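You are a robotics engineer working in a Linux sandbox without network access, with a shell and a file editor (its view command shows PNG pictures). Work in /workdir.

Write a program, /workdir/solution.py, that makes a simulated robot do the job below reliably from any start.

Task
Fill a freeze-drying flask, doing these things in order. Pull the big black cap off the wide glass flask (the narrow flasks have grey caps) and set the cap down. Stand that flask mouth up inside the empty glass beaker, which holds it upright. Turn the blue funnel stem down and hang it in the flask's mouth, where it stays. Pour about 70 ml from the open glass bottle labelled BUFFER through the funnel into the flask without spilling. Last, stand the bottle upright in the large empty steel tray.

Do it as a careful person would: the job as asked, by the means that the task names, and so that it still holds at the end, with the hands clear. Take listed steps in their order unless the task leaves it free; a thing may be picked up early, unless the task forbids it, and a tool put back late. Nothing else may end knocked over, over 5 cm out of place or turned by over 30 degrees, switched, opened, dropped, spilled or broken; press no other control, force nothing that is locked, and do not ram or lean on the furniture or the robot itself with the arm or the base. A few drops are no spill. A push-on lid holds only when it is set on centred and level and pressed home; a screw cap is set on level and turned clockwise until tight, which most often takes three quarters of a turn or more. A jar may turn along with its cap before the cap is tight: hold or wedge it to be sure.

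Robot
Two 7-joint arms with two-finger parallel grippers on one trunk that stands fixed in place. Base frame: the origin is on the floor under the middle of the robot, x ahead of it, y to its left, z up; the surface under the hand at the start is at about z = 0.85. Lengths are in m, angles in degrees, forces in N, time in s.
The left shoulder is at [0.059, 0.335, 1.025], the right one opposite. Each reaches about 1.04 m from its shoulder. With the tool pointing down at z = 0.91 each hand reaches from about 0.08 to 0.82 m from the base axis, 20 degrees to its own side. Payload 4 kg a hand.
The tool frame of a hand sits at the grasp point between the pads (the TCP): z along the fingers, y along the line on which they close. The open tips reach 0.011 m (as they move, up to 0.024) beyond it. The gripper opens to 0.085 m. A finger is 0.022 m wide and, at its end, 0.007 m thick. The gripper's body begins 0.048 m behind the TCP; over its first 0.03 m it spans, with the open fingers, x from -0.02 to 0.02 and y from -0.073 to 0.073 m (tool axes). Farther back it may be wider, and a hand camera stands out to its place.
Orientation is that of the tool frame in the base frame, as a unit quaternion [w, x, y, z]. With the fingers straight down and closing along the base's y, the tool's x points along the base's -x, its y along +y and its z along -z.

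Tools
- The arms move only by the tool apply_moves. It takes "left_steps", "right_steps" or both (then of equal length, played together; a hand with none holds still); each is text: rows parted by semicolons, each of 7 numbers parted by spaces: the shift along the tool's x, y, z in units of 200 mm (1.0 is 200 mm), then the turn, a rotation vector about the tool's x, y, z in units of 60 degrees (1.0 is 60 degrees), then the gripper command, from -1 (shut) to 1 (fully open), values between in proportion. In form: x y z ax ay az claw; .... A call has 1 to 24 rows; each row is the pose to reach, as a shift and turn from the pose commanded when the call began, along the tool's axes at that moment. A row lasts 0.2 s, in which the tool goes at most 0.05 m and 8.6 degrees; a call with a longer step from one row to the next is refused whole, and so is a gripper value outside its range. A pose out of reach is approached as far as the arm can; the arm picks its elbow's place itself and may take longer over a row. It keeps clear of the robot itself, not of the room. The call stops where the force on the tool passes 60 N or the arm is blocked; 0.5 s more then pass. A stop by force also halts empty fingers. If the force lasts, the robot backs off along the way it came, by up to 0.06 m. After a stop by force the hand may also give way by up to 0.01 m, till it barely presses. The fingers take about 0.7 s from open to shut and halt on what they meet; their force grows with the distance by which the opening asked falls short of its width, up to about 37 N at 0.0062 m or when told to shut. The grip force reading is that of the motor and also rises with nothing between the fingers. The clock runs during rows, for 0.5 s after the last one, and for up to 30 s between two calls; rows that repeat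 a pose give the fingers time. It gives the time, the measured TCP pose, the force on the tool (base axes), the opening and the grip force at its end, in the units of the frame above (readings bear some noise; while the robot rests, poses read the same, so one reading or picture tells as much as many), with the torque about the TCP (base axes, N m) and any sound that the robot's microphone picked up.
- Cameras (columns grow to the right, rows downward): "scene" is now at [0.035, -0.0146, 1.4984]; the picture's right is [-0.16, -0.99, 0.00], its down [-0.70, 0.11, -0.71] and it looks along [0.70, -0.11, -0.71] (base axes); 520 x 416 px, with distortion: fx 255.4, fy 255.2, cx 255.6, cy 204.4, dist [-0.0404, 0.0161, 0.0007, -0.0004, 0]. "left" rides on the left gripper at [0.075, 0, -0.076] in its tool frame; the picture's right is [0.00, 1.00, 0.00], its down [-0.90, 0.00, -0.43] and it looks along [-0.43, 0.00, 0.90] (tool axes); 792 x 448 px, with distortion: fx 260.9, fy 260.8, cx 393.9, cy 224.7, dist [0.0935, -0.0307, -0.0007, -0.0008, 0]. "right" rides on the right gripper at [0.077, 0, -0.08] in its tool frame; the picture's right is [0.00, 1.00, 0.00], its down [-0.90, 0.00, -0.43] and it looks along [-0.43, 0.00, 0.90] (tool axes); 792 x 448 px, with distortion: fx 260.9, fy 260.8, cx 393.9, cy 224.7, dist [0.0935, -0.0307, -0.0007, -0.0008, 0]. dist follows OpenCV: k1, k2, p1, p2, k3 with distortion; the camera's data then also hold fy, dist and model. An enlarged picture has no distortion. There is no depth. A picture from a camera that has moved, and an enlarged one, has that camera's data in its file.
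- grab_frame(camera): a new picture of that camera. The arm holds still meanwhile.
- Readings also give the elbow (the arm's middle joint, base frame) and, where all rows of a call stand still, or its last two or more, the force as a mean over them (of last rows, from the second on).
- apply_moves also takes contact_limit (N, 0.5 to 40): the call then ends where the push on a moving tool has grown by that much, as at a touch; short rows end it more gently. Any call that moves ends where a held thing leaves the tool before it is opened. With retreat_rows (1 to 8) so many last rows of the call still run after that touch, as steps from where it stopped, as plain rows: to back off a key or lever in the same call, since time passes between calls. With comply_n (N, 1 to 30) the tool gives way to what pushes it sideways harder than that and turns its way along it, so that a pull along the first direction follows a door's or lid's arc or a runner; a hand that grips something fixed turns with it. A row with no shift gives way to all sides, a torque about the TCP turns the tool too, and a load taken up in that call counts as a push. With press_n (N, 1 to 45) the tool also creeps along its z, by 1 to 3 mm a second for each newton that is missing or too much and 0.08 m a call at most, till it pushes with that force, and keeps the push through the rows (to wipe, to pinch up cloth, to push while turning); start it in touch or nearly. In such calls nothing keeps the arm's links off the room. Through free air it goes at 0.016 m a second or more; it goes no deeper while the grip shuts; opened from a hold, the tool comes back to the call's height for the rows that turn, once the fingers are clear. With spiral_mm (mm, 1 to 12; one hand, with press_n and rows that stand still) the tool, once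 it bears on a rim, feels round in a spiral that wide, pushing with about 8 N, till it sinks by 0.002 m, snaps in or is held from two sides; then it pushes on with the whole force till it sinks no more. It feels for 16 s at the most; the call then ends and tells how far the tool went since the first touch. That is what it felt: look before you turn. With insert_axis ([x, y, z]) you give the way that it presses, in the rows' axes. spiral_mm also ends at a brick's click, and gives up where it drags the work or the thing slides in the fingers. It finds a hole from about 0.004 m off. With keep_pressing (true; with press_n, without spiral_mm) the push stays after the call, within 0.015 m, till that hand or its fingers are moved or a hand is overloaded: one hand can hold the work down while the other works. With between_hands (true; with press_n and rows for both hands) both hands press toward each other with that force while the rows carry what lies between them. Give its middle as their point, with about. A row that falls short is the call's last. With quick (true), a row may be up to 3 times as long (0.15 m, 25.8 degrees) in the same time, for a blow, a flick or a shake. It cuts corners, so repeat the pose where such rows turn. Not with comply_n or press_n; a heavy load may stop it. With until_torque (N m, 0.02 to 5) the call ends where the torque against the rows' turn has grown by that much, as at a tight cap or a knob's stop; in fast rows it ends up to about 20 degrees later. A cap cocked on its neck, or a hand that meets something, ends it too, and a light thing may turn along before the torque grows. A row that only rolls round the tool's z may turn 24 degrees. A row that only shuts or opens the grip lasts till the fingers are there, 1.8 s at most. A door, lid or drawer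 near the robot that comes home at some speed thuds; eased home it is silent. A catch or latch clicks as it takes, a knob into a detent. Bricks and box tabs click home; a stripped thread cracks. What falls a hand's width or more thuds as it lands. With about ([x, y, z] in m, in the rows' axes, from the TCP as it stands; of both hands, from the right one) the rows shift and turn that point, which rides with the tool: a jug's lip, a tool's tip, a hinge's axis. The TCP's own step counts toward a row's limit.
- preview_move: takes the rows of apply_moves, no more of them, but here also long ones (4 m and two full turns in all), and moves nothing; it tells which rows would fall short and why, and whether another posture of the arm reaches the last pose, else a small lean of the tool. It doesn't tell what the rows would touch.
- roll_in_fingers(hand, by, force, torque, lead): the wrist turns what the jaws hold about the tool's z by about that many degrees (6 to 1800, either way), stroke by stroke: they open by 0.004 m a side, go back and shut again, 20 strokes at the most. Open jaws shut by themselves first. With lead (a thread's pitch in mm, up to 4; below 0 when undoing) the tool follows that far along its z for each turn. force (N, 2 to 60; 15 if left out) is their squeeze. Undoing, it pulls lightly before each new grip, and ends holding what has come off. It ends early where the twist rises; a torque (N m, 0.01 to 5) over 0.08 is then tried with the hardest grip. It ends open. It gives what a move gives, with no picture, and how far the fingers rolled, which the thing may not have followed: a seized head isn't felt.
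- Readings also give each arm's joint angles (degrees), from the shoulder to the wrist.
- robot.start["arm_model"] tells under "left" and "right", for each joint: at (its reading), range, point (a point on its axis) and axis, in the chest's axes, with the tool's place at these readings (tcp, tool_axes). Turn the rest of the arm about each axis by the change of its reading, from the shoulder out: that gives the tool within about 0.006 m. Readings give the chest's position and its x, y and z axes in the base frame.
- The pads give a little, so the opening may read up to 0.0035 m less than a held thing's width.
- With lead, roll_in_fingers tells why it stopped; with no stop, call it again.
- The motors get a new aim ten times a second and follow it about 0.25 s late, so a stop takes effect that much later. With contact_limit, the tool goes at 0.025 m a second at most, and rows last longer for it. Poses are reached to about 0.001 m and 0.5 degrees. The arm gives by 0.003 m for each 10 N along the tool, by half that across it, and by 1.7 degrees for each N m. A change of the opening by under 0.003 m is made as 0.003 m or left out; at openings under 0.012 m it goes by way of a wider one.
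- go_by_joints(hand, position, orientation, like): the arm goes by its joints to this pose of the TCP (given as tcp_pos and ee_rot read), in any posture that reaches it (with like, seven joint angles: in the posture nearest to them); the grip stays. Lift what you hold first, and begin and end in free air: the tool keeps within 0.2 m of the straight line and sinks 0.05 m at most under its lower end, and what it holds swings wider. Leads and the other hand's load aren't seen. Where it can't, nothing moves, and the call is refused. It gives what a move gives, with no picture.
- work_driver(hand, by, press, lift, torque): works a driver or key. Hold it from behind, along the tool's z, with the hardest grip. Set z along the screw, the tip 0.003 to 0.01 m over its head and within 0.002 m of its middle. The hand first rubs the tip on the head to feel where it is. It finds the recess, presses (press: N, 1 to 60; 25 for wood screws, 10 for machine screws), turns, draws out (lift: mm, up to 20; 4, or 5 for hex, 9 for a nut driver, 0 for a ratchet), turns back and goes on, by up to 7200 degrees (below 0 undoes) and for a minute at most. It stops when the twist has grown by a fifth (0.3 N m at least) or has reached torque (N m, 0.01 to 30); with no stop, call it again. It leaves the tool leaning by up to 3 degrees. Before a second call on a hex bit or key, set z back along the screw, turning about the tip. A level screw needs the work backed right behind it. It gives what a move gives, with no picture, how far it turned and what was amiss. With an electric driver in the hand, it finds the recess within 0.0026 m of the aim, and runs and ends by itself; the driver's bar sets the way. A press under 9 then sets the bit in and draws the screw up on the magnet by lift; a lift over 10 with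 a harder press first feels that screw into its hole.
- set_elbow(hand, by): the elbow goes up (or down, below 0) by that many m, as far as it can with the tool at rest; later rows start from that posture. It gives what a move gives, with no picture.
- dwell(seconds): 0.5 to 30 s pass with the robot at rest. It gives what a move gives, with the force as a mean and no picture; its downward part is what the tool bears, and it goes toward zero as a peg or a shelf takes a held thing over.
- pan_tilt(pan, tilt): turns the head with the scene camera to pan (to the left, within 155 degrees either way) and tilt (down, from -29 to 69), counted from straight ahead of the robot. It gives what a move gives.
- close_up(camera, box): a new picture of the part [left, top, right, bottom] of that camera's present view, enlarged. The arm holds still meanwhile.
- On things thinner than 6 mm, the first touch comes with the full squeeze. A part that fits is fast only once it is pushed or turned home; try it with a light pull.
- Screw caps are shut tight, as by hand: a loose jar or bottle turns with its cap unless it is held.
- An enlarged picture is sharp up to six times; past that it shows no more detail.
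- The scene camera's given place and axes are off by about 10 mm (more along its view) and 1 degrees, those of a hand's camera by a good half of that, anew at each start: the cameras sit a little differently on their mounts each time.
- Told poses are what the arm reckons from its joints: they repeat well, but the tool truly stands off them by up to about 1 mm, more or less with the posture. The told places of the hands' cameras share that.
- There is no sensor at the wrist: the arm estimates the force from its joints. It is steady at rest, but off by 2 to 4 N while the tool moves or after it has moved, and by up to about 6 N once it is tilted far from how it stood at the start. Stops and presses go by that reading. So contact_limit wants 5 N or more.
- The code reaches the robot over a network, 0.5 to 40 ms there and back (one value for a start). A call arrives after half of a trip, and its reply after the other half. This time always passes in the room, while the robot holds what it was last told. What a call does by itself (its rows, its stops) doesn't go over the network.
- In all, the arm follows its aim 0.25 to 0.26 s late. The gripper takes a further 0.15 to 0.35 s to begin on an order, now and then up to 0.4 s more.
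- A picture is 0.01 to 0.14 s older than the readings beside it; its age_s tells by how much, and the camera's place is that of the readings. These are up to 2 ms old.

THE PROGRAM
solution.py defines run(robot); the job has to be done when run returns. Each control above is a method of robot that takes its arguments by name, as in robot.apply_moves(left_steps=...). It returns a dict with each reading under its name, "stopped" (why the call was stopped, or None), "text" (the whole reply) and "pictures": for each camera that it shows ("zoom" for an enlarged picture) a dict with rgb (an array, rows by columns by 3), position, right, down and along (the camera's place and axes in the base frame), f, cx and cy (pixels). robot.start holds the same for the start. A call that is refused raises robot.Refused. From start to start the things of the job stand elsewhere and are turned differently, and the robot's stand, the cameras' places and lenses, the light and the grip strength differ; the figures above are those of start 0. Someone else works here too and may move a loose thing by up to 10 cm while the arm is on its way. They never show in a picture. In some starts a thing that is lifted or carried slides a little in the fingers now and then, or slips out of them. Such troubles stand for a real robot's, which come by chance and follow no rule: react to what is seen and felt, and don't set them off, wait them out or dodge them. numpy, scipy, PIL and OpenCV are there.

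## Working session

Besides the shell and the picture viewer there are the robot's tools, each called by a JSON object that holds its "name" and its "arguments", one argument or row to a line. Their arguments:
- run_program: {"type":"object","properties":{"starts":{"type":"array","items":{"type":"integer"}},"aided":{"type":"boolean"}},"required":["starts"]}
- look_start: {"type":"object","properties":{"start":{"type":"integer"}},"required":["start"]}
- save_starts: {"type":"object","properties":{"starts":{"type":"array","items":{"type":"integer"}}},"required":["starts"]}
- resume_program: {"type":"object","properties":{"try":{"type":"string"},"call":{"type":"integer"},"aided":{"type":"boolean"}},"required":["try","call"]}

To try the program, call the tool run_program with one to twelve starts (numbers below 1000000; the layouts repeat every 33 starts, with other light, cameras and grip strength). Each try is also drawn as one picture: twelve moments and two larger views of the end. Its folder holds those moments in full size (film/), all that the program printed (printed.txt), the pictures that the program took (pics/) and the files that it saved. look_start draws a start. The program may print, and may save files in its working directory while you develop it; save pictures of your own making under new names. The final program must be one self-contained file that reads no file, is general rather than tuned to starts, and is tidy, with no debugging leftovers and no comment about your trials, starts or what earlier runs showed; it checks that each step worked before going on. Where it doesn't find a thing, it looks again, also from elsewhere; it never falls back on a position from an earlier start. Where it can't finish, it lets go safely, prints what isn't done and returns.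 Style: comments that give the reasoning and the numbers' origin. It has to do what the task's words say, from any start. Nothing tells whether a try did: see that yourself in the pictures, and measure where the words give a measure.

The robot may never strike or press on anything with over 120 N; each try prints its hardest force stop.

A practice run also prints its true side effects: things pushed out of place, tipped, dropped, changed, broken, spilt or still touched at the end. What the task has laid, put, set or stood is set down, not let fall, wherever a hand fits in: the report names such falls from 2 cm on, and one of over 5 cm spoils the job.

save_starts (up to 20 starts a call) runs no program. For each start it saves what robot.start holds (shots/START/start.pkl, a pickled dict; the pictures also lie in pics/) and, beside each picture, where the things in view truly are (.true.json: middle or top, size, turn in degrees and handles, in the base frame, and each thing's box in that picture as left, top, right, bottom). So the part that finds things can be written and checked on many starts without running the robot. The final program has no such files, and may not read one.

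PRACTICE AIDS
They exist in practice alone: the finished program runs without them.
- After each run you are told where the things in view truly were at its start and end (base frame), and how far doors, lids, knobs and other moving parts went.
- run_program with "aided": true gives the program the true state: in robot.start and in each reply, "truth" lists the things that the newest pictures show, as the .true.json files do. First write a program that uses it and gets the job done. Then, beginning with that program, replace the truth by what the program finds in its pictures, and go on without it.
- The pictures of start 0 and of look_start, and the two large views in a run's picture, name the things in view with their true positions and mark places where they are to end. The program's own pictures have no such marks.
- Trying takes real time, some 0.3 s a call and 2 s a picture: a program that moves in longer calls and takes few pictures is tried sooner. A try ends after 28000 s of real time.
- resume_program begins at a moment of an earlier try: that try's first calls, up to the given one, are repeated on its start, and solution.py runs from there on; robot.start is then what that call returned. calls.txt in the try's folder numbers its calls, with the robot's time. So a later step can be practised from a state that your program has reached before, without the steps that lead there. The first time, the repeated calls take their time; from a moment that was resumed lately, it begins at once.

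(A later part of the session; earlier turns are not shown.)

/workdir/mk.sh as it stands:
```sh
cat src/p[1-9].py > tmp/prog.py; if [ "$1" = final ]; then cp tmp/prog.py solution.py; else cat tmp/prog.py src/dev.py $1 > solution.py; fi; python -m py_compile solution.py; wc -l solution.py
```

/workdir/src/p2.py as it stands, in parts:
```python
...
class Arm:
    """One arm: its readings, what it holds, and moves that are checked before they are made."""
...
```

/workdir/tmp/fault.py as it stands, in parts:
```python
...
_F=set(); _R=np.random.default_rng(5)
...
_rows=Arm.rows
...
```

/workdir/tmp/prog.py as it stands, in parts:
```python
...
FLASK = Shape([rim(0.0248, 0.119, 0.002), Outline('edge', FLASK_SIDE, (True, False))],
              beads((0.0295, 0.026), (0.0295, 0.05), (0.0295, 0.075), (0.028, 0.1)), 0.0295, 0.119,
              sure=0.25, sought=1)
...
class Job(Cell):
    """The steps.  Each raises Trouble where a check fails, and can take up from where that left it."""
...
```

{"name": "run_program", "arguments": {
  "starts": [3000,3005]
}}

```text
start 3000: the program ran to its end; ended at 561 s after 257 calls; force stops 0; side effects: none; picture: runs/027_start3000/film.png
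truly, at the start (base frame, m): wide glass flask middle [0.76, 0.02, 0.885], turned -116.0 degrees; lab beaker middle [0.524, 0.146, 0.897], turned 33.0 degrees; funnel middle [0.357, 0.097, 0.912], turned 177.0 degrees; lab bottle middle [0.532, -0.437, 0.918], turned -54.0 degrees; steel instrument tray top [0.442, -0.26, 0.851], turned -14.0 degrees; steel instrument tray middle [0.442, -0.26, 0.861], turned -14.0 degrees; white tabbed stopper middle [0.713, 0.252, 0.862], turned -10.0 degrees; cap middle [0.63, -0.42, 0.863], turned -90.0 degrees; white tabbed stopper middle [0.706, 0.278, 0.863], turned 53.0 degrees; white tabbed stopper middle [0.718, 0.231, 0.865], turned 115.0 degrees; long-port rubber valve middle [0.713, 0.124, 0.869], turned -170.0 degrees; white tabbed stopper middle [0.726, 0.27, 0.863], turned -11.0 degrees; white tabbed stopper middle [0.738, 0.235, 0.863], turned 72.0 degrees; white tabbed stopper middle [0.734, 0.255, 0.863], turned -8.0 degrees; white tabbed stopper middle [0.734, 0.287, 0.863], turned 75.0 degrees; small zip bag middle [0.741, 0.249, 0.86]
truly, at the end (base frame, m): wide glass flask middle [0.524, 0.146, 0.914], turned 96.0 degrees; lab beaker middle [0.523, 0.146, 0.897], turned 33.0 degrees; funnel middle [0.513, 0.147, 0.966], turned 169.0 degrees; lab bottle middle [0.44, -0.262, 0.919], turned -15.0 degrees
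truly, parts that move: valve knob turns from 0 (shut) to 180 (open) degrees: -0 at the start, -0 to -0 on the way, -0 at the end; front carton flap turns from 0 (shut) to 180 (open) degrees: 104 at the start, 104 to 104 on the way, 104 at the end; freeze dryer door turns from 0 (shut) to 115 (open) degrees: 0 at the start, 0 to 0 on the way, 0 at the end; cool key slides from 0 (shut) to 2 (open) mm: -0 at the start, -0 to -0 on the way, -0 at the end; freeze dryer power switch turns from 11 (shut) to -11 (open) degrees: 11 at the start, 11 to 11 on the way, 11 at the end; vacuum key slides from 0 (shut) to 2 (open) mm: -0 at the start, -0 to -0 on the way, -0 at the end; vent valve turns from 0 (shut) to 90 (open) degrees: 0 at the start, 0 to 0 on the way, 0 at the end; valve knob turns from 0 (shut) to 180 (open) degrees: -0 at the start, -0 to -0 on the way, -0 at the end
Trouble: the funnel is not where it was @108.
  [119 hunt funnel None]224:41 227:61 230:68 Done; the flask holds about 68 ml.
real 628 cpu 80 calls 255 refused 2

start 3005: the program ran to its end; ended at 580 s after 263 calls; force stops 0; side effects: none; picture: runs/027_start3005/film.png
truly, at the start (base frame, m): wide glass flask middle [0.71, 0.02, 0.885], turned -116.0 degrees; lab beaker middle [0.431, -0.061, 0.897], turned -151.0 degrees; funnel middle [0.409, 0.165, 0.912], turned -171.0 degrees; lab bottle middle [0.463, -0.458, 0.918], turned -130.0 degrees; steel instrument tray top [0.411, -0.269, 0.851], turned 151.0 degrees; steel instrument tray middle [0.411, -0.269, 0.861], turned 151.0 degrees
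truly, at the end (base frame, m): wide glass flask middle [0.426, -0.063, 0.914], turned 96.0 degrees; lab beaker middle [0.428, -0.062, 0.897], turned -150.0 degrees; funnel middle [0.418, -0.058, 0.966], turned 130.0 degrees; lab bottle middle [0.41, -0.266, 0.919], turned -81.0 degrees; freeze dryer door middle [0.686, -0.602, 1.03], turned to 0.0 degrees (shut 0.0, open 115.0)
truly, parts that move: freeze dryer door turns from 0 (shut) to 115 (open) degrees: 0 at the start, 0 to 0 on the way, 0 at the end; valve knob turns from 0 (shut) to 180 (open) degrees: -0 at the start, -0 to -0 on the way, -0 at the end; front carton flap turns from 0 (shut) to 180 (open) degrees: 104 at the start, 104 to 104 on the way, 104 at the end; back carton flap turns from 0 (shut) to 180 (open) degrees: 104 at the start, 104 to 104 on the way, 104 at the end; valve knob turns from 0 (shut) to 180 (open) degrees: -0 at the start, -0 to -0 on the way, -0 at the end; valve knob turns from 0 (shut) to 180 (open) degrees: 0 at the start, 0 to 0 on the way, 0 at the end; cool key slides from 0 (shut) to 2 (open) mm: -0 at the start, -0 to -0 on the way, -0 at the end; freeze dryer power switch turns from 11 (shut) to -11 (open) degrees: 11 at the start, 11 to 11 on the way, 11 at the end
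Trouble: the funnel is not where it was @107.
  [117 hunt funnel None]217:24 220:42 223:61 226:63 229:67 232:67 235:69 Done; the flask holds about 69 ml.
real 650 cpu 75 calls 262 refused 1
```

```bash
cd /workdir && cat show.py | head -50; python show.py 027_start3000 42 72 -a | cut -c1-220
```

```text
"""show.py run [from to]: list calls and fits;  show.py run -f i j k: overlay fits;  show.py run -p calls: pictures"""
from off import *
run=sys.argv[1]; run=run if '_' in run else os.path.basename(glob.glob(f'runs/{run}_*')[0])
L=pickle.load(open(f'runs/{run}/log.pkl','rb')); F=L[0].get('fits',[]); M=[e['mounts'] for e in L if 'mounts' in e]; M=M[-1] if M else None
TN={'FLASK':('wide glass flask',.0595),'CAPPED_FLASK':('wide glass flask',.0595),'CAP':('black flask cap',.027),'BEAKER':('lab beaker',.0475),'BOTTLE':('lab bottle',.068),'TRAY':('steel instrument tray',.011),'FUNNEL':('funnel',.0625)}
a=sys.argv[2:]
if a and a[0] in('-f','-p'):
    size=int(os.environ.get('S',400)); ims=[]
    for i in map(int,a[1:]):
        if a[0]=='-p':
            v=load(run,M,[i])[0][0]; im=bgr(v); k=size*(1.0 if v.zoom else 2.0)/im.shape[1]; im=cv2.resize(im,None,fx=k,fy=k,interpolation=cv2.INTER_AREA if k<1 else cv2.INTER_CUBIC); cv2.putText(im,str(i),(3,13),0,.45,(0,255,255),1); ims.append(im); continue
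        f=F[i]; sh=getattr(P,f['name'])
        for v in load(run,M,f['views'])[0]:
            px=[[v.pixels(carry(T,p.seen_from(at(inverse(T),*v.eye))[0])) for p in sh.parts[:f['nparts']]] for T in(f['T0'],f['T'])]
            allp=np.vstack(px[1]); H,W=v.rgb.shape[:2]; allp=np.clip(allp,0,[W,H]); c=(allp.max(0)+allp.min(0))/2; h=max((allp.max(0)-allp.min(0)).max()*.65,30); k=size/2/h
            A=np.array([[k,0,size/2-k*c[0]],[0,k,size/2-k*c[1]]]); im=cv2.warpAffine(bgr(v),A,(size,size),flags=cv2.INTER_CUBIC)
            if os.environ.get('G'): im=(255*(im/255)**float(os.environ['G'])).astype(np.uint8)
            for pp,col in zip(px,((0,0,255),(0,255,0))):
                q=np.vstack(pp); fr=v.sample('free',q[None])[0]>.99
                dots(im,q[fr]@A[:,:2].T+A[:,2],col,r=14 if col[1] else 8)
                if col[1]: dots(im,q[~fr]@A[:,:2].T+A[:,2],(0,200,255),r=10)
            cv2.putText(im,f"f{i} c{v.call} {v.side} {f['scores'].round(2)}",(3,13),0,.45,(0,255,255),1); ims.append(im)
    grid(ims,min(len(ims),int(os.environ.get('C',4 if a[0]=='-f' else 2))))
else:
    lo,hi=(int(a[0]),int(a[1])) if len(a)>1 else (0,9999); only='-o' in a; truth={}
    for i,e in enumerate(L,1):
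        r=e['reply']; kw=e['kw']
        for t in r.get('truth') or []:
            if 'centre' in t: truth[t['name']]=t
        if not lo<=i<=hi: continue
        if 'left_tcp_pos' in r and not only:
            s=kw.get('hand') or ('left' if 'left_steps' in kw else 'right')
            print(i,e['call'][:5],s[0],'t%.0f'%r['time'],np.round(r[s+'_tcp_pos'],3),'g%.4f'%r[s+'_finger_gap'],'F',np.round(r[s+'_force']).astype(int),r.get('stopped') and r['stopped'][:40] or '',r.get('heard') or '')
        mine=[(j,f) for j,f in enumerate(F) if f['n']==i]; groups={}
        for j,f in mine: groups.setdefault((f['name'],f['by']),[]).append((j,f))
        keep=[]
        for g in groups.values():
            if len(g)>3 and '-a' not in a: g=g[:1]*(len(g)>20)+g[-1:]*(len(g)==5)+sorted(g,key=lambda jf:-Match(None,jf[1]['scores'],jf[1]['cover']).merit)[:1+(len(g)>20)]
            keep+=[j for j,_ in g]
        for j,f in mine:
            if j in keep:
                nm,z=TN.get(f['name'],('',0)); c=at(f['T'],0,0,z); d=(c-at(f['T0'],0,0,z))*1000
                err=np.round((c-truth[nm]['centre'])*1000,1) if nm in truth else ''
                print(f"   f{j}",f['name'],f['by'],f['views'],'s',f['scores'].round(2),'c',f['cover'].round(1),'d',d.round(1),'%.1f°'%angle_between(f['T'][:3,2],f['T0'][:3,2]),'err',err)
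42 apply l t122 [0.76  0.02  1.066] g0.0580 F [-2  0 -2]  
   f19 CAPPED_FLASK fit<<genexp<best_of [43] s [0.49 0.67] c [1.  0.1] d [ 1.3 -0.8  0.1] 8.1° err 
   f20 CAPPED_FLASK fit<<genexp<best_of [43] s [0.49 0.67] c [1.  0.1] d [-0.1 -0.1  0.1] 0.1° err 
   f21 CAPPED_FLASK fit<<genexp<best_of [43] s [0.49 0.66] c [1.  0.1] d [-1.5  0.7  0.1] 7.9° err 
44 go_by l t127 [0.66  0.08  1.193] g0.0580 F [-1  0 -2]  
45 go_by l t130 [ 0.604 -0.037  1.074] g0.0580 F [-2  2  0]  
   f22 BEAKER fit<settle<confirm [46] s [0. 0.] c [0. 0.] d [0. 0. 0.] 0.0° err 
   f23 FUNNEL fit<settle<confirm [46] s [0.51] c [0.5] d [-0.7 -0.9  0. ] 0.0° err 
   f24 BOTTLE fit<settle<confirm [46] s [0.65 0.34] c [1.  0.5] d [ 0.3 -7.1  0.2] 0.0° err 
47 apply l t136 [ 0.603 -0.037  0.943] g0.0580 F [-2  1 -1]  
48 go_by r t141 [ 0.551 -0.231  1.046] g0.0853 F [-1  1 -1]  
49 apply r t142 [ 0.551 -0.23   1.046] g0.0603 F [ 0  1 -2]  
   f25 BEAKER fit<settle<confirm [50] s [0.48 0.6 ] c [0.8 0.5] d [ 1.2 -2.1 -0. ] 0.0° err 
   f26 FUNNEL fit<settle<confirm [50] s [0.58] c [1.] d [-0.2  0.9 -0.1] 0.0° err 
   f27 BOTTLE fit<settle<confirm [50] s [0. 0.] c [0. 0.] d [0. 0. 0.] 0.0° err 
   f28 CAPPED_FLASK fit<<genexp<best_of [51, 52] s [0.57 0.16] c [1.7 0.1] d [1.7 1.6 3.6] 4.9° err 
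   f29 CAPPED_FLASK fit<<genexp<best_of [51, 52] s [0.57 0.17] c [1.7 0.1] d [2.  2.8 2.9] 2.9° err 
   f30 CAPPED_FLASK fit<<genexp<best_of [51, 52] s [0.47 0.5 ] c [1.6 0.1] d [ 2.   3.3 -5.9] 4.2° err 
53 apply r t146 [ 0.567 -0.172  1.007] g0.0601 F [ 0  0 -2]  
   f31 CAPPED_FLASK fit<<genexp<best_of [54, 55] s [0.55 0.22] c [1.7 0.1] d [-0.2 -0.8  0.3] 7.9° err 
   f32 CAPPED_FLASK fit<<genexp<best_of [54, 55] s [0.55 0.26] c [1.7 0.1] d [0.2 0.3 0.4] 0.3° err 
   f33 CAPPED_FLASK fit<<genexp<best_of [54, 55] s [0.42 0.36] c [1.6 0.1] d [ 0.5  0.7 -6.6] 2.6° err 
56 apply r t150 [ 0.582 -0.121  0.981] g0.0601 F [-2  0  2]  
57 apply r t152 [ 0.581 -0.121  0.981] g0.0356 F [-2  0  1]  
58 apply r t154 [ 0.573 -0.153  0.998] g0.0356 F [-1  2 -2]  pop
   f34 FLASK fit<<genexp<best_of [59] s [0.52 0.38] c [1.  0.2] d [-0.9 -4.4  0.3] 7.6° err 
   f35 FLASK fit<<genexp<best_of [59] s [0.51 0.38] c [1.  0.2] d [-0.6 -3.3  0.3] 0.3° err 
   f36 FLASK fit<<genexp<best_of [59] s [0.51 0.38] c [1.  0.2] d [-0.3 -2.6 -0.1] 8.1° err 
60 apply r t155 [ 0.561 -0.195  0.998] g0.0356 F [ 0  2 -1]  
61 apply r t159 [ 0.688 -0.208  0.981] g0.0356 F [0 1 1]  
62 apply r t162 [ 0.688 -0.208  0.925] g0.0356 F [1 0 1]  
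63 apply r t164 [ 0.688 -0.208  0.899] g0.0356 F [0 2 2] stopped in row 9 (right hand): the force 
64 dwell r t165 [ 0.688 -0.209  0.899] g0.0356 F [0 2 1]  
65 apply r t167 [ 0.688 -0.209  0.899] g0.0603 F [1 1 1]  
66 apply r t168 [ 0.688 -0.208  0.991] g0.0603 F [0 1 0]  
   f37 CAP fit<settle<find [67] s [0.43] c [1.] d [-0.6 -1.1 -0.3] 0.0° err 
   f38 CAP fit<settle<<genexp [67] s [0.45] c [1.] d [-0.4 -2.7 -0.3] 0.0° err 
   f39 CAP fit<settle<<genexp [67] s [0.42] c [1.] d [ 3.4 14.7 -0.1] 0.0° err 
   f40 CAP fit<settle<<genexp [67] s [0.2] c [1.] d [-5.2 -0.4  0. ] 0.0° err 
   f41 CAP fit<settle<<genexp [67] s [0.17] c [1.] d [ 0.8 -1.2  0. ] 0.0° err 
68 apply r t170 [ 0.689 -0.208  1.04 ] g0.0603 F [-2  1  0]  
69 go_by r t173 [ 0.299 -0.56   1.22 ] g0.0603 F [0 0 2]  
70 apply l t175 [ 0.603 -0.037  1.074] g0.0580 F [-2  1 -1]  
71 go_by l t178 [0.48 0.05 1.14] g0.0580 F [-2  0 -1]  
72 go_by r t182 [ 0.48  -0.088  1.287] g0.0603 F [ 0  0 -2]  
```

```bash
cd /workdir && S=330 python show.py 027_start3000 -p 46 50 51 52 54 55 59 67
```

```text
(no output)
```

View /workdir/tmp/s.png

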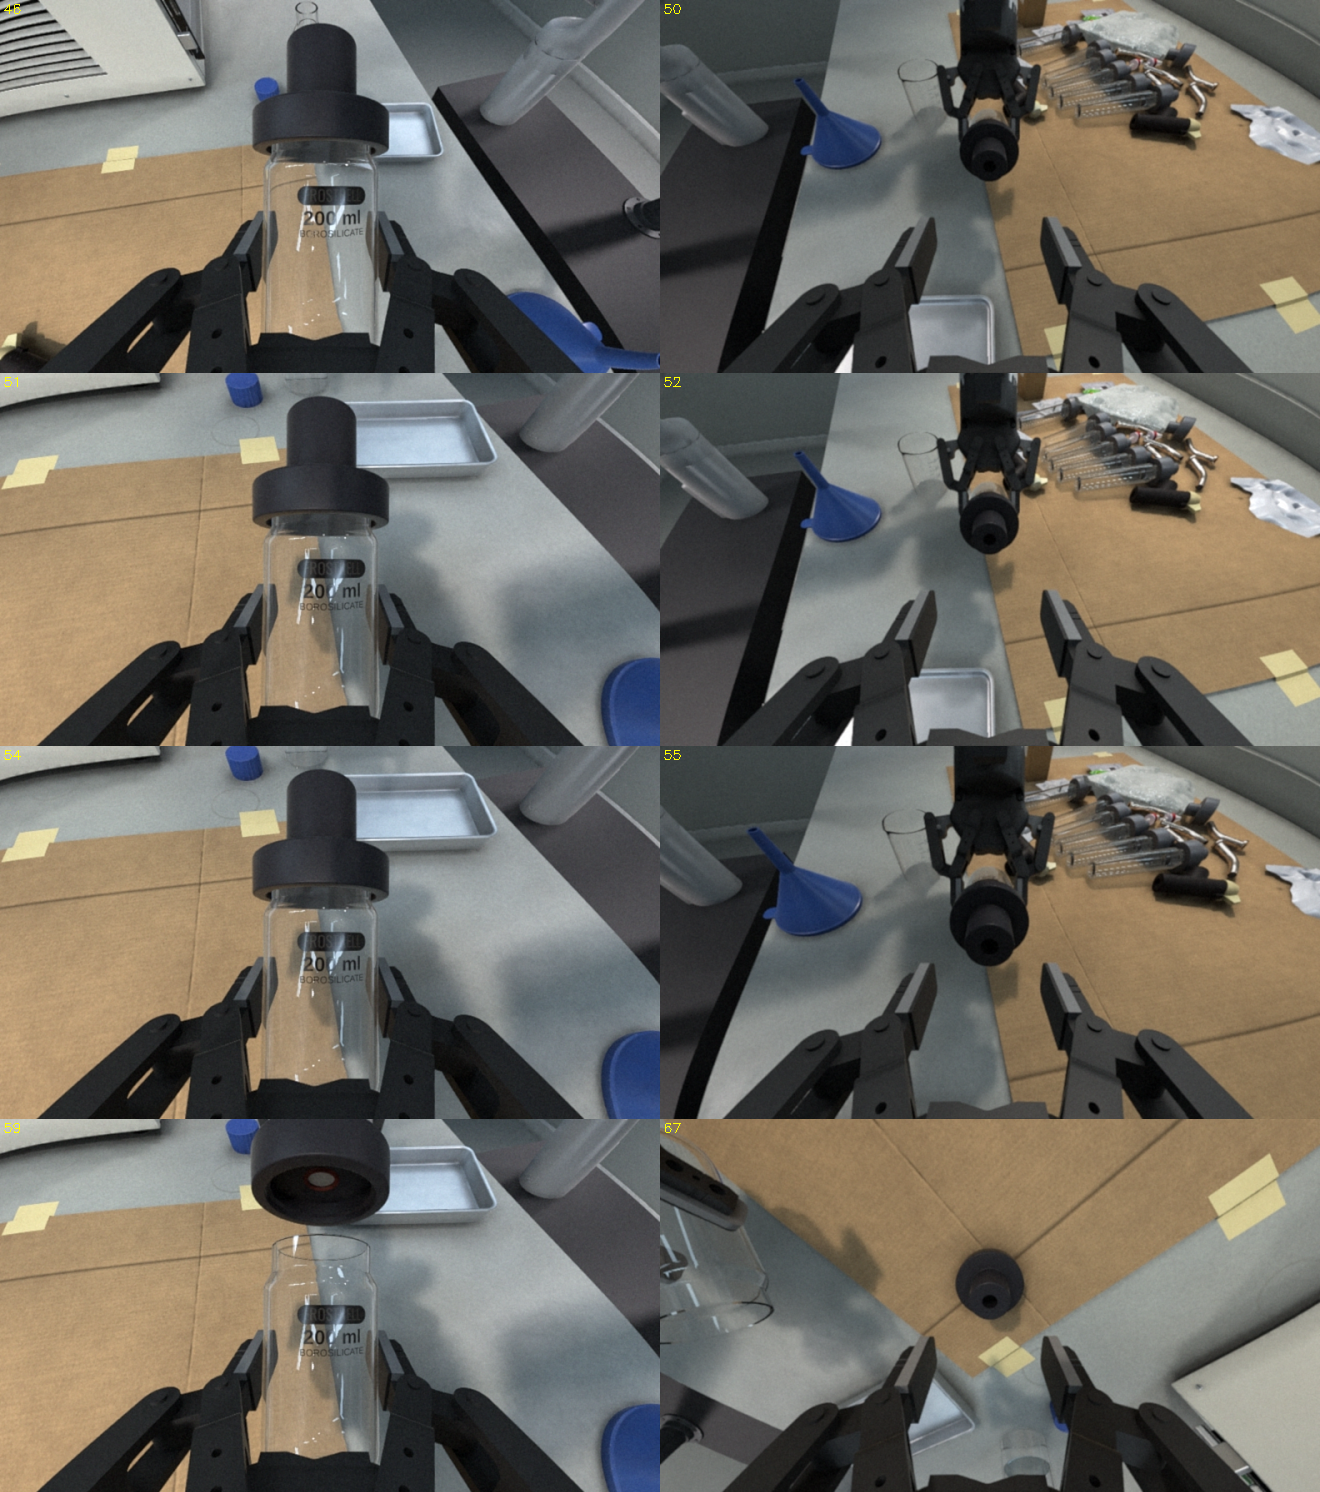

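```bash
cd /workdir && S=330 python show.py 027_start3000 -f 28 30 32 35 37 && cat mkfault.py && python show.py 027_start3005 44 68 | cut -c1-200
```

```text
"""python mkfault.py 0:AGJ 1:BHE ... -> tmp/fault.py (development only)"""
import sys,pickle
plan={}
for a in sys.argv[1:]:
    n,f=a.split(':'); s=pickle.load(open(f'shots/{n}/start.pkl','rb')); plan[str([round(v,3) for v in s['left_tcp_pos']+s['right_tcp_pos']])]=f
open('tmp/fault.py','w').write(f'_PLAN={plan!r}\n'+'''
_F=set(); _R=np.random.default_rng(5)
_ji=Job.__init__
def _jinit(self,robot):
    global _R
    _ji(self,robot); s=robot.start; _F.update(_PLAN.get(str([round(v,3) for v in list(s['left_tcp_pos'])+list(s['right_tcp_pos'])]),'')); print('faults',sorted(_F)); _R=np.random.default_rng(int(s['left_tcp_pos'][0]*1e4))
Job.__init__=_jinit
_rows=Arm.rows
def _frows(self,poses,**o):
    c=self.cell; t=self.load; z0=self.pose[2,3]; z1=poses[-1][2,3]; f=None
    if t is not None and t is not c.other(self).load and abs(z1-z0)>.04:
        low=lambda T:(carry(T@self.hold,t.shape.balls[:,:3])[:,2]-t.shape.balls[:,3]).min()-TABLE
        for k,(thing,side,up,h) in dict(A=(c.flask,'left',1,.09),a=(c.flask,'left',1,.14),B=(c.flask,'right',0,.06),C=(c.flask,'right',0,.13),D=(c.funnel,'right',0,.14),d=(c.funnel,'right',0,.09),E=(c.bottle,'right',0,.09),F=(c.funnel,'left',1,.12)).items():
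            if k in _F and t is thing and self.side==side and (z1>z0)==bool(up) and min(low(self.pose),low(poses[-1]))<h<max(low(self.pose),low(poses[-1])): f=k; break
    if f is None: return _rows(self,poses,**o)
    _F.discard(f); n=1+int(np.argmin([abs(low(T)-h) for T in poses])); _rows(self,poses[:n],**o); print(f'  <fault {f} @{len(_LOG)}>',end='')
    self.load=None; self.opening=min(self.gap+.02,.085); _rows(self,[self.pose]*5); self.opening=0.0; self.load=t
    return _rows(self,[self.pose]*3)
Arm.rows=_frows
def _mislead(name,key,who,main):
    f=getattr(Job,name)
    def g(self,*a):
        if key in _F:
            _F.discard(key); ts=[getattr(self,w) for w in who]; t=ts[0]
            if key=='I': self.take_bottle()
            for k in range(200):
                d=level(_R.uniform(0,360))*_R.uniform(.05,.1); p=t.place+d
                if p[0]>.34 and all(np.linalg.norm((o.place-p)[:2])>min(o.shape.radius,.09)+min(t.shape.radius,.09)+.02 for o in self.placed() if o not in ts) and min(b.distance(p+UP*.02) for b in self.furniture+([self.clutter] if t is not self.flask else []))>t.shape.radius+.01: break
            for t in ts: t.pose=moved(t.pose,d)
            print(f'  <fault {key} {d.round(3)} @{len(_LOG)}>',end='')
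        return f(self,*a)
    setattr(Job,name,g)
for _a in (('stand_flask','G',['beaker']),('hang_funnel','H',['beaker','flask']),('pour','I',['beaker','flask','funnel']),('take_bottle','J',['bottle']),('put_bottle','K',['tray']),('pull_cap','L',['flask'])): _mislead(*_a,0)
''')
44 go_by l t128 [ 0.589 -0.094  1.064] g0.0583 F [0 1 0]  
   f22 BEAKER fit<settle<confirm [45] s [0.74 0.59] c [0.7 0.5] d [ 1.5  1.1 -0.1] 0.0° err 
   f23 FUNNEL fit<settle<confirm [45] s [0.] c [0.] d [0. 0. 0.] 0.0° err 
   f24 BOTTLE fit<settle<confirm [45] s [0.   0.26] c [0.  0.4] d [ 0.4 -0.2  0. ] 0.0° err 
46 apply l t134 [ 0.589 -0.094  0.934] g0.0583 F [ 1  0 -1]  
47 go_by r t139 [ 0.537 -0.284  1.044] g0.0851 F [ 2 -1  1]  
48 apply r t141 [ 0.537 -0.284  1.044] g0.0605 F [ 2 -1  1]  
   f25 BEAKER fit<settle<confirm [49] s [0.57 0.43] c [1. 1.] d [ 0.5 -2.4 -0.1] 0.0° err 
   f26 FUNNEL fit<settle<confirm [49] s [0.56] c [1.] d [-0.5  0.7 -0.4] 0.0° err 
   f27 BOTTLE fit<settle<confirm [49] s [0. 0.] c [0. 0.] d [0. 0. 0.] 0.0° err 
   f28 CAPPED_FLASK fit<<genexp<best_of [50, 51] s [0.66 0.44] c [1.6 0.1] d [-0.9 -0.1 -0.5] 9.0° err 
   f29 CAPPED_FLASK fit<<genexp<best_of [50, 51] s [0.65 0.43] c [1.6 0.1] d [-0.8  0.3 -0.5] 1.0° err 
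   f30 CAPPED_FLASK fit<<genexp<best_of [50, 51] s [0.65 0.43] c [1.6 0.1] d [-0.7  0.5 -0.8] 6.9° err 
52 apply r t145 [ 0.554 -0.223  1.011] g0.0599 F [2 0 1]  
   f31 CAPPED_FLASK fit<<genexp<best_of [53, 54] s [0.65 0.47] c [1.7 0.1] d [-0.2 -0.5  0. ] 8.2° err 
   f32 CAPPED_FLASK fit<<genexp<best_of [53, 54] s [0.64 0.48] c [1.7 0.1] d [ 0.  -0.1 -0. ] 0.2° err 
   f33 CAPPED_FLASK fit<<genexp<best_of [53, 54] s [0.63 0.45] c [1.7 0.1] d [-0.   0.6 -0.2] 7.8° err 
55 apply r t148 [ 0.566 -0.174  0.98 ] g0.0599 F [ 2 -1  1]  
56 apply r t150 [ 0.567 -0.175  0.98 ] g0.0356 F [ 3 -1  2]  
57 apply r t152 [ 0.559 -0.205  0.999] g0.0356 F [2 0 0]  pop
   f34 FLASK fit<<genexp<best_of [58] s [0.13 0.61] c [1.  0.1] d [-0.4 -0.6 -2. ] 0.5° err 
   f35 FLASK fit<<genexp<best_of [58] s [0.33 0.62] c [1.  0.1] d [-0.4 -2.7 -2.4] 1.5° err 
   f36 FLASK fit<<genexp<best_of [58] s [0.32 0.62] c [1.  0.1] d [-0.  -2.2 -2.4] 6.0° err 
59 apply r t153 [ 0.548 -0.245  0.999] g0.0356 F [ 2 -1  0]  
60 apply r t157 [ 0.687 -0.253  0.983] g0.0356 F [ 1  0 -1]  
61 apply r t160 [ 0.685 -0.252  0.926] g0.0356 F [1 1 0]  
62 apply r t162 [ 0.686 -0.253  0.9  ] g0.0356 F [0 2 1] stopped in row 9 (right hand): the force 
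63 dwell r t164 [ 0.686 -0.253  0.9  ] g0.0356 F [0 2 1]  
64 apply r t165 [ 0.686 -0.253  0.9  ] g0.0605 F [0 2 0]  
65 apply r t167 [ 0.687 -0.253  0.992] g0.0605 F [ 1  0 -1]  
   f37 CAP fit<settle<find [66] s [0.49] c [1.] d [-0.4  0.7 -0.3] 0.0° err 
   f38 CAP fit<settle<<genexp [66] s [0.5] c [1.] d [-0.  -1.2 -0.3] 0.0° err 
67 apply r t168 [ 0.687 -0.252  1.042] g0.0605 F [ 2  1 -1]  
68 go_by r t172 [ 0.3  -0.56  1.22] g0.0605 F [1 0 2]  
```

View /workdir/tmp/s.png

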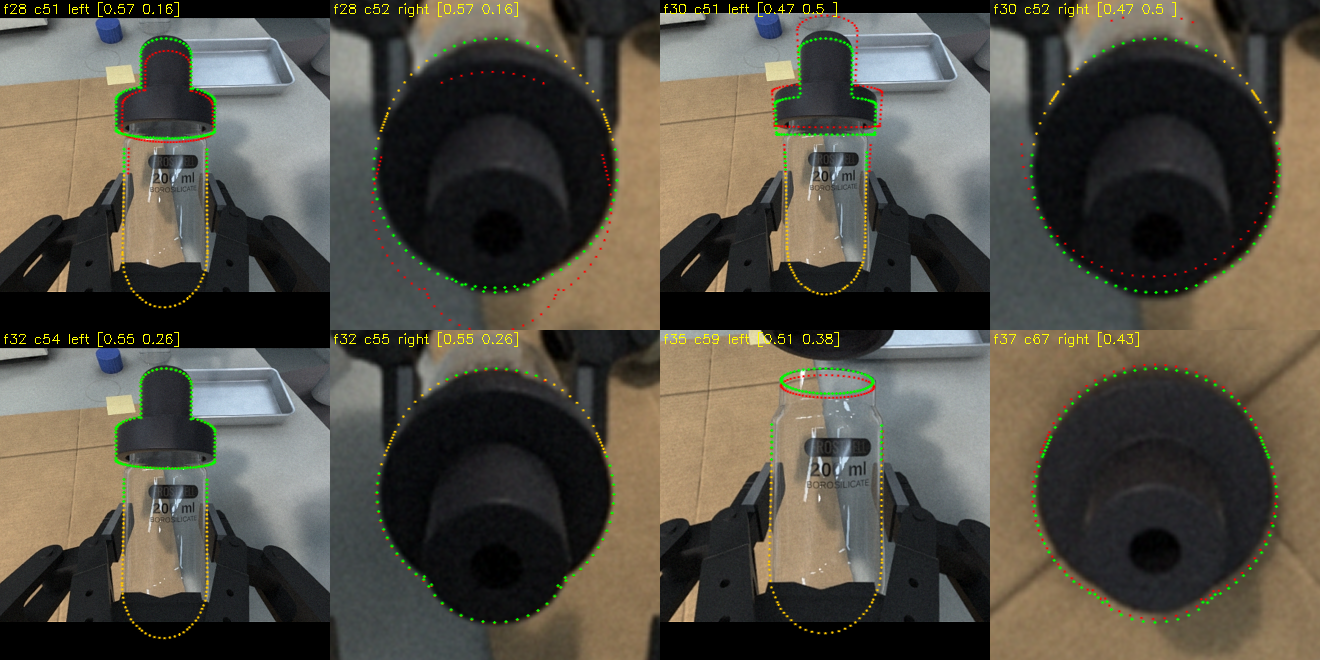

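```bash
cd /workdir && cat >> mkfault.py <<'EOF'
open('tmp/fault.py','a').write('''
_rows2=Arm.rows
def _crows(self,poses,**o):
    c=self.cell; t=self.load
    if t is c.cap and c.flask.shape is FLASK:
        for k,n in (('M',1),('N',len(poses)//2 if len(poses)>4 else 0)):
            if k in _F and n:
                _F.discard(k); _rows2(self,poses[:n],**o); print(f'  <fault {k} @{len(_LOG)}>',end='')
                self.load=None; self.opening=min(self.gap+.012,.085); _rows(self,[self.pose]*5); self.opening=0.0; self.load=t
                return _rows(self,[self.pose]*3)
    return _rows2(self,poses,**o)
Arm.rows=_crows
_sf=Job.stand_flask
class _End(BaseException): pass
def _sf2(self):
    if 'Z' in _F: raise _End
    return _sf(self)
Job.stand_flask=_sf2
_run0=_run
def _run(r):
    try: _run0(r)
    except _End: print('cut')
TRIES=4
''')
EOF
python mkfault.py 1:MZ 2:MZ 3:MZ 4:MZ 6:MZ 7:NZ 8:NZ 9:MZ && sh mk.sh tmp/fault.py
```

```text
2096 solution.py
```

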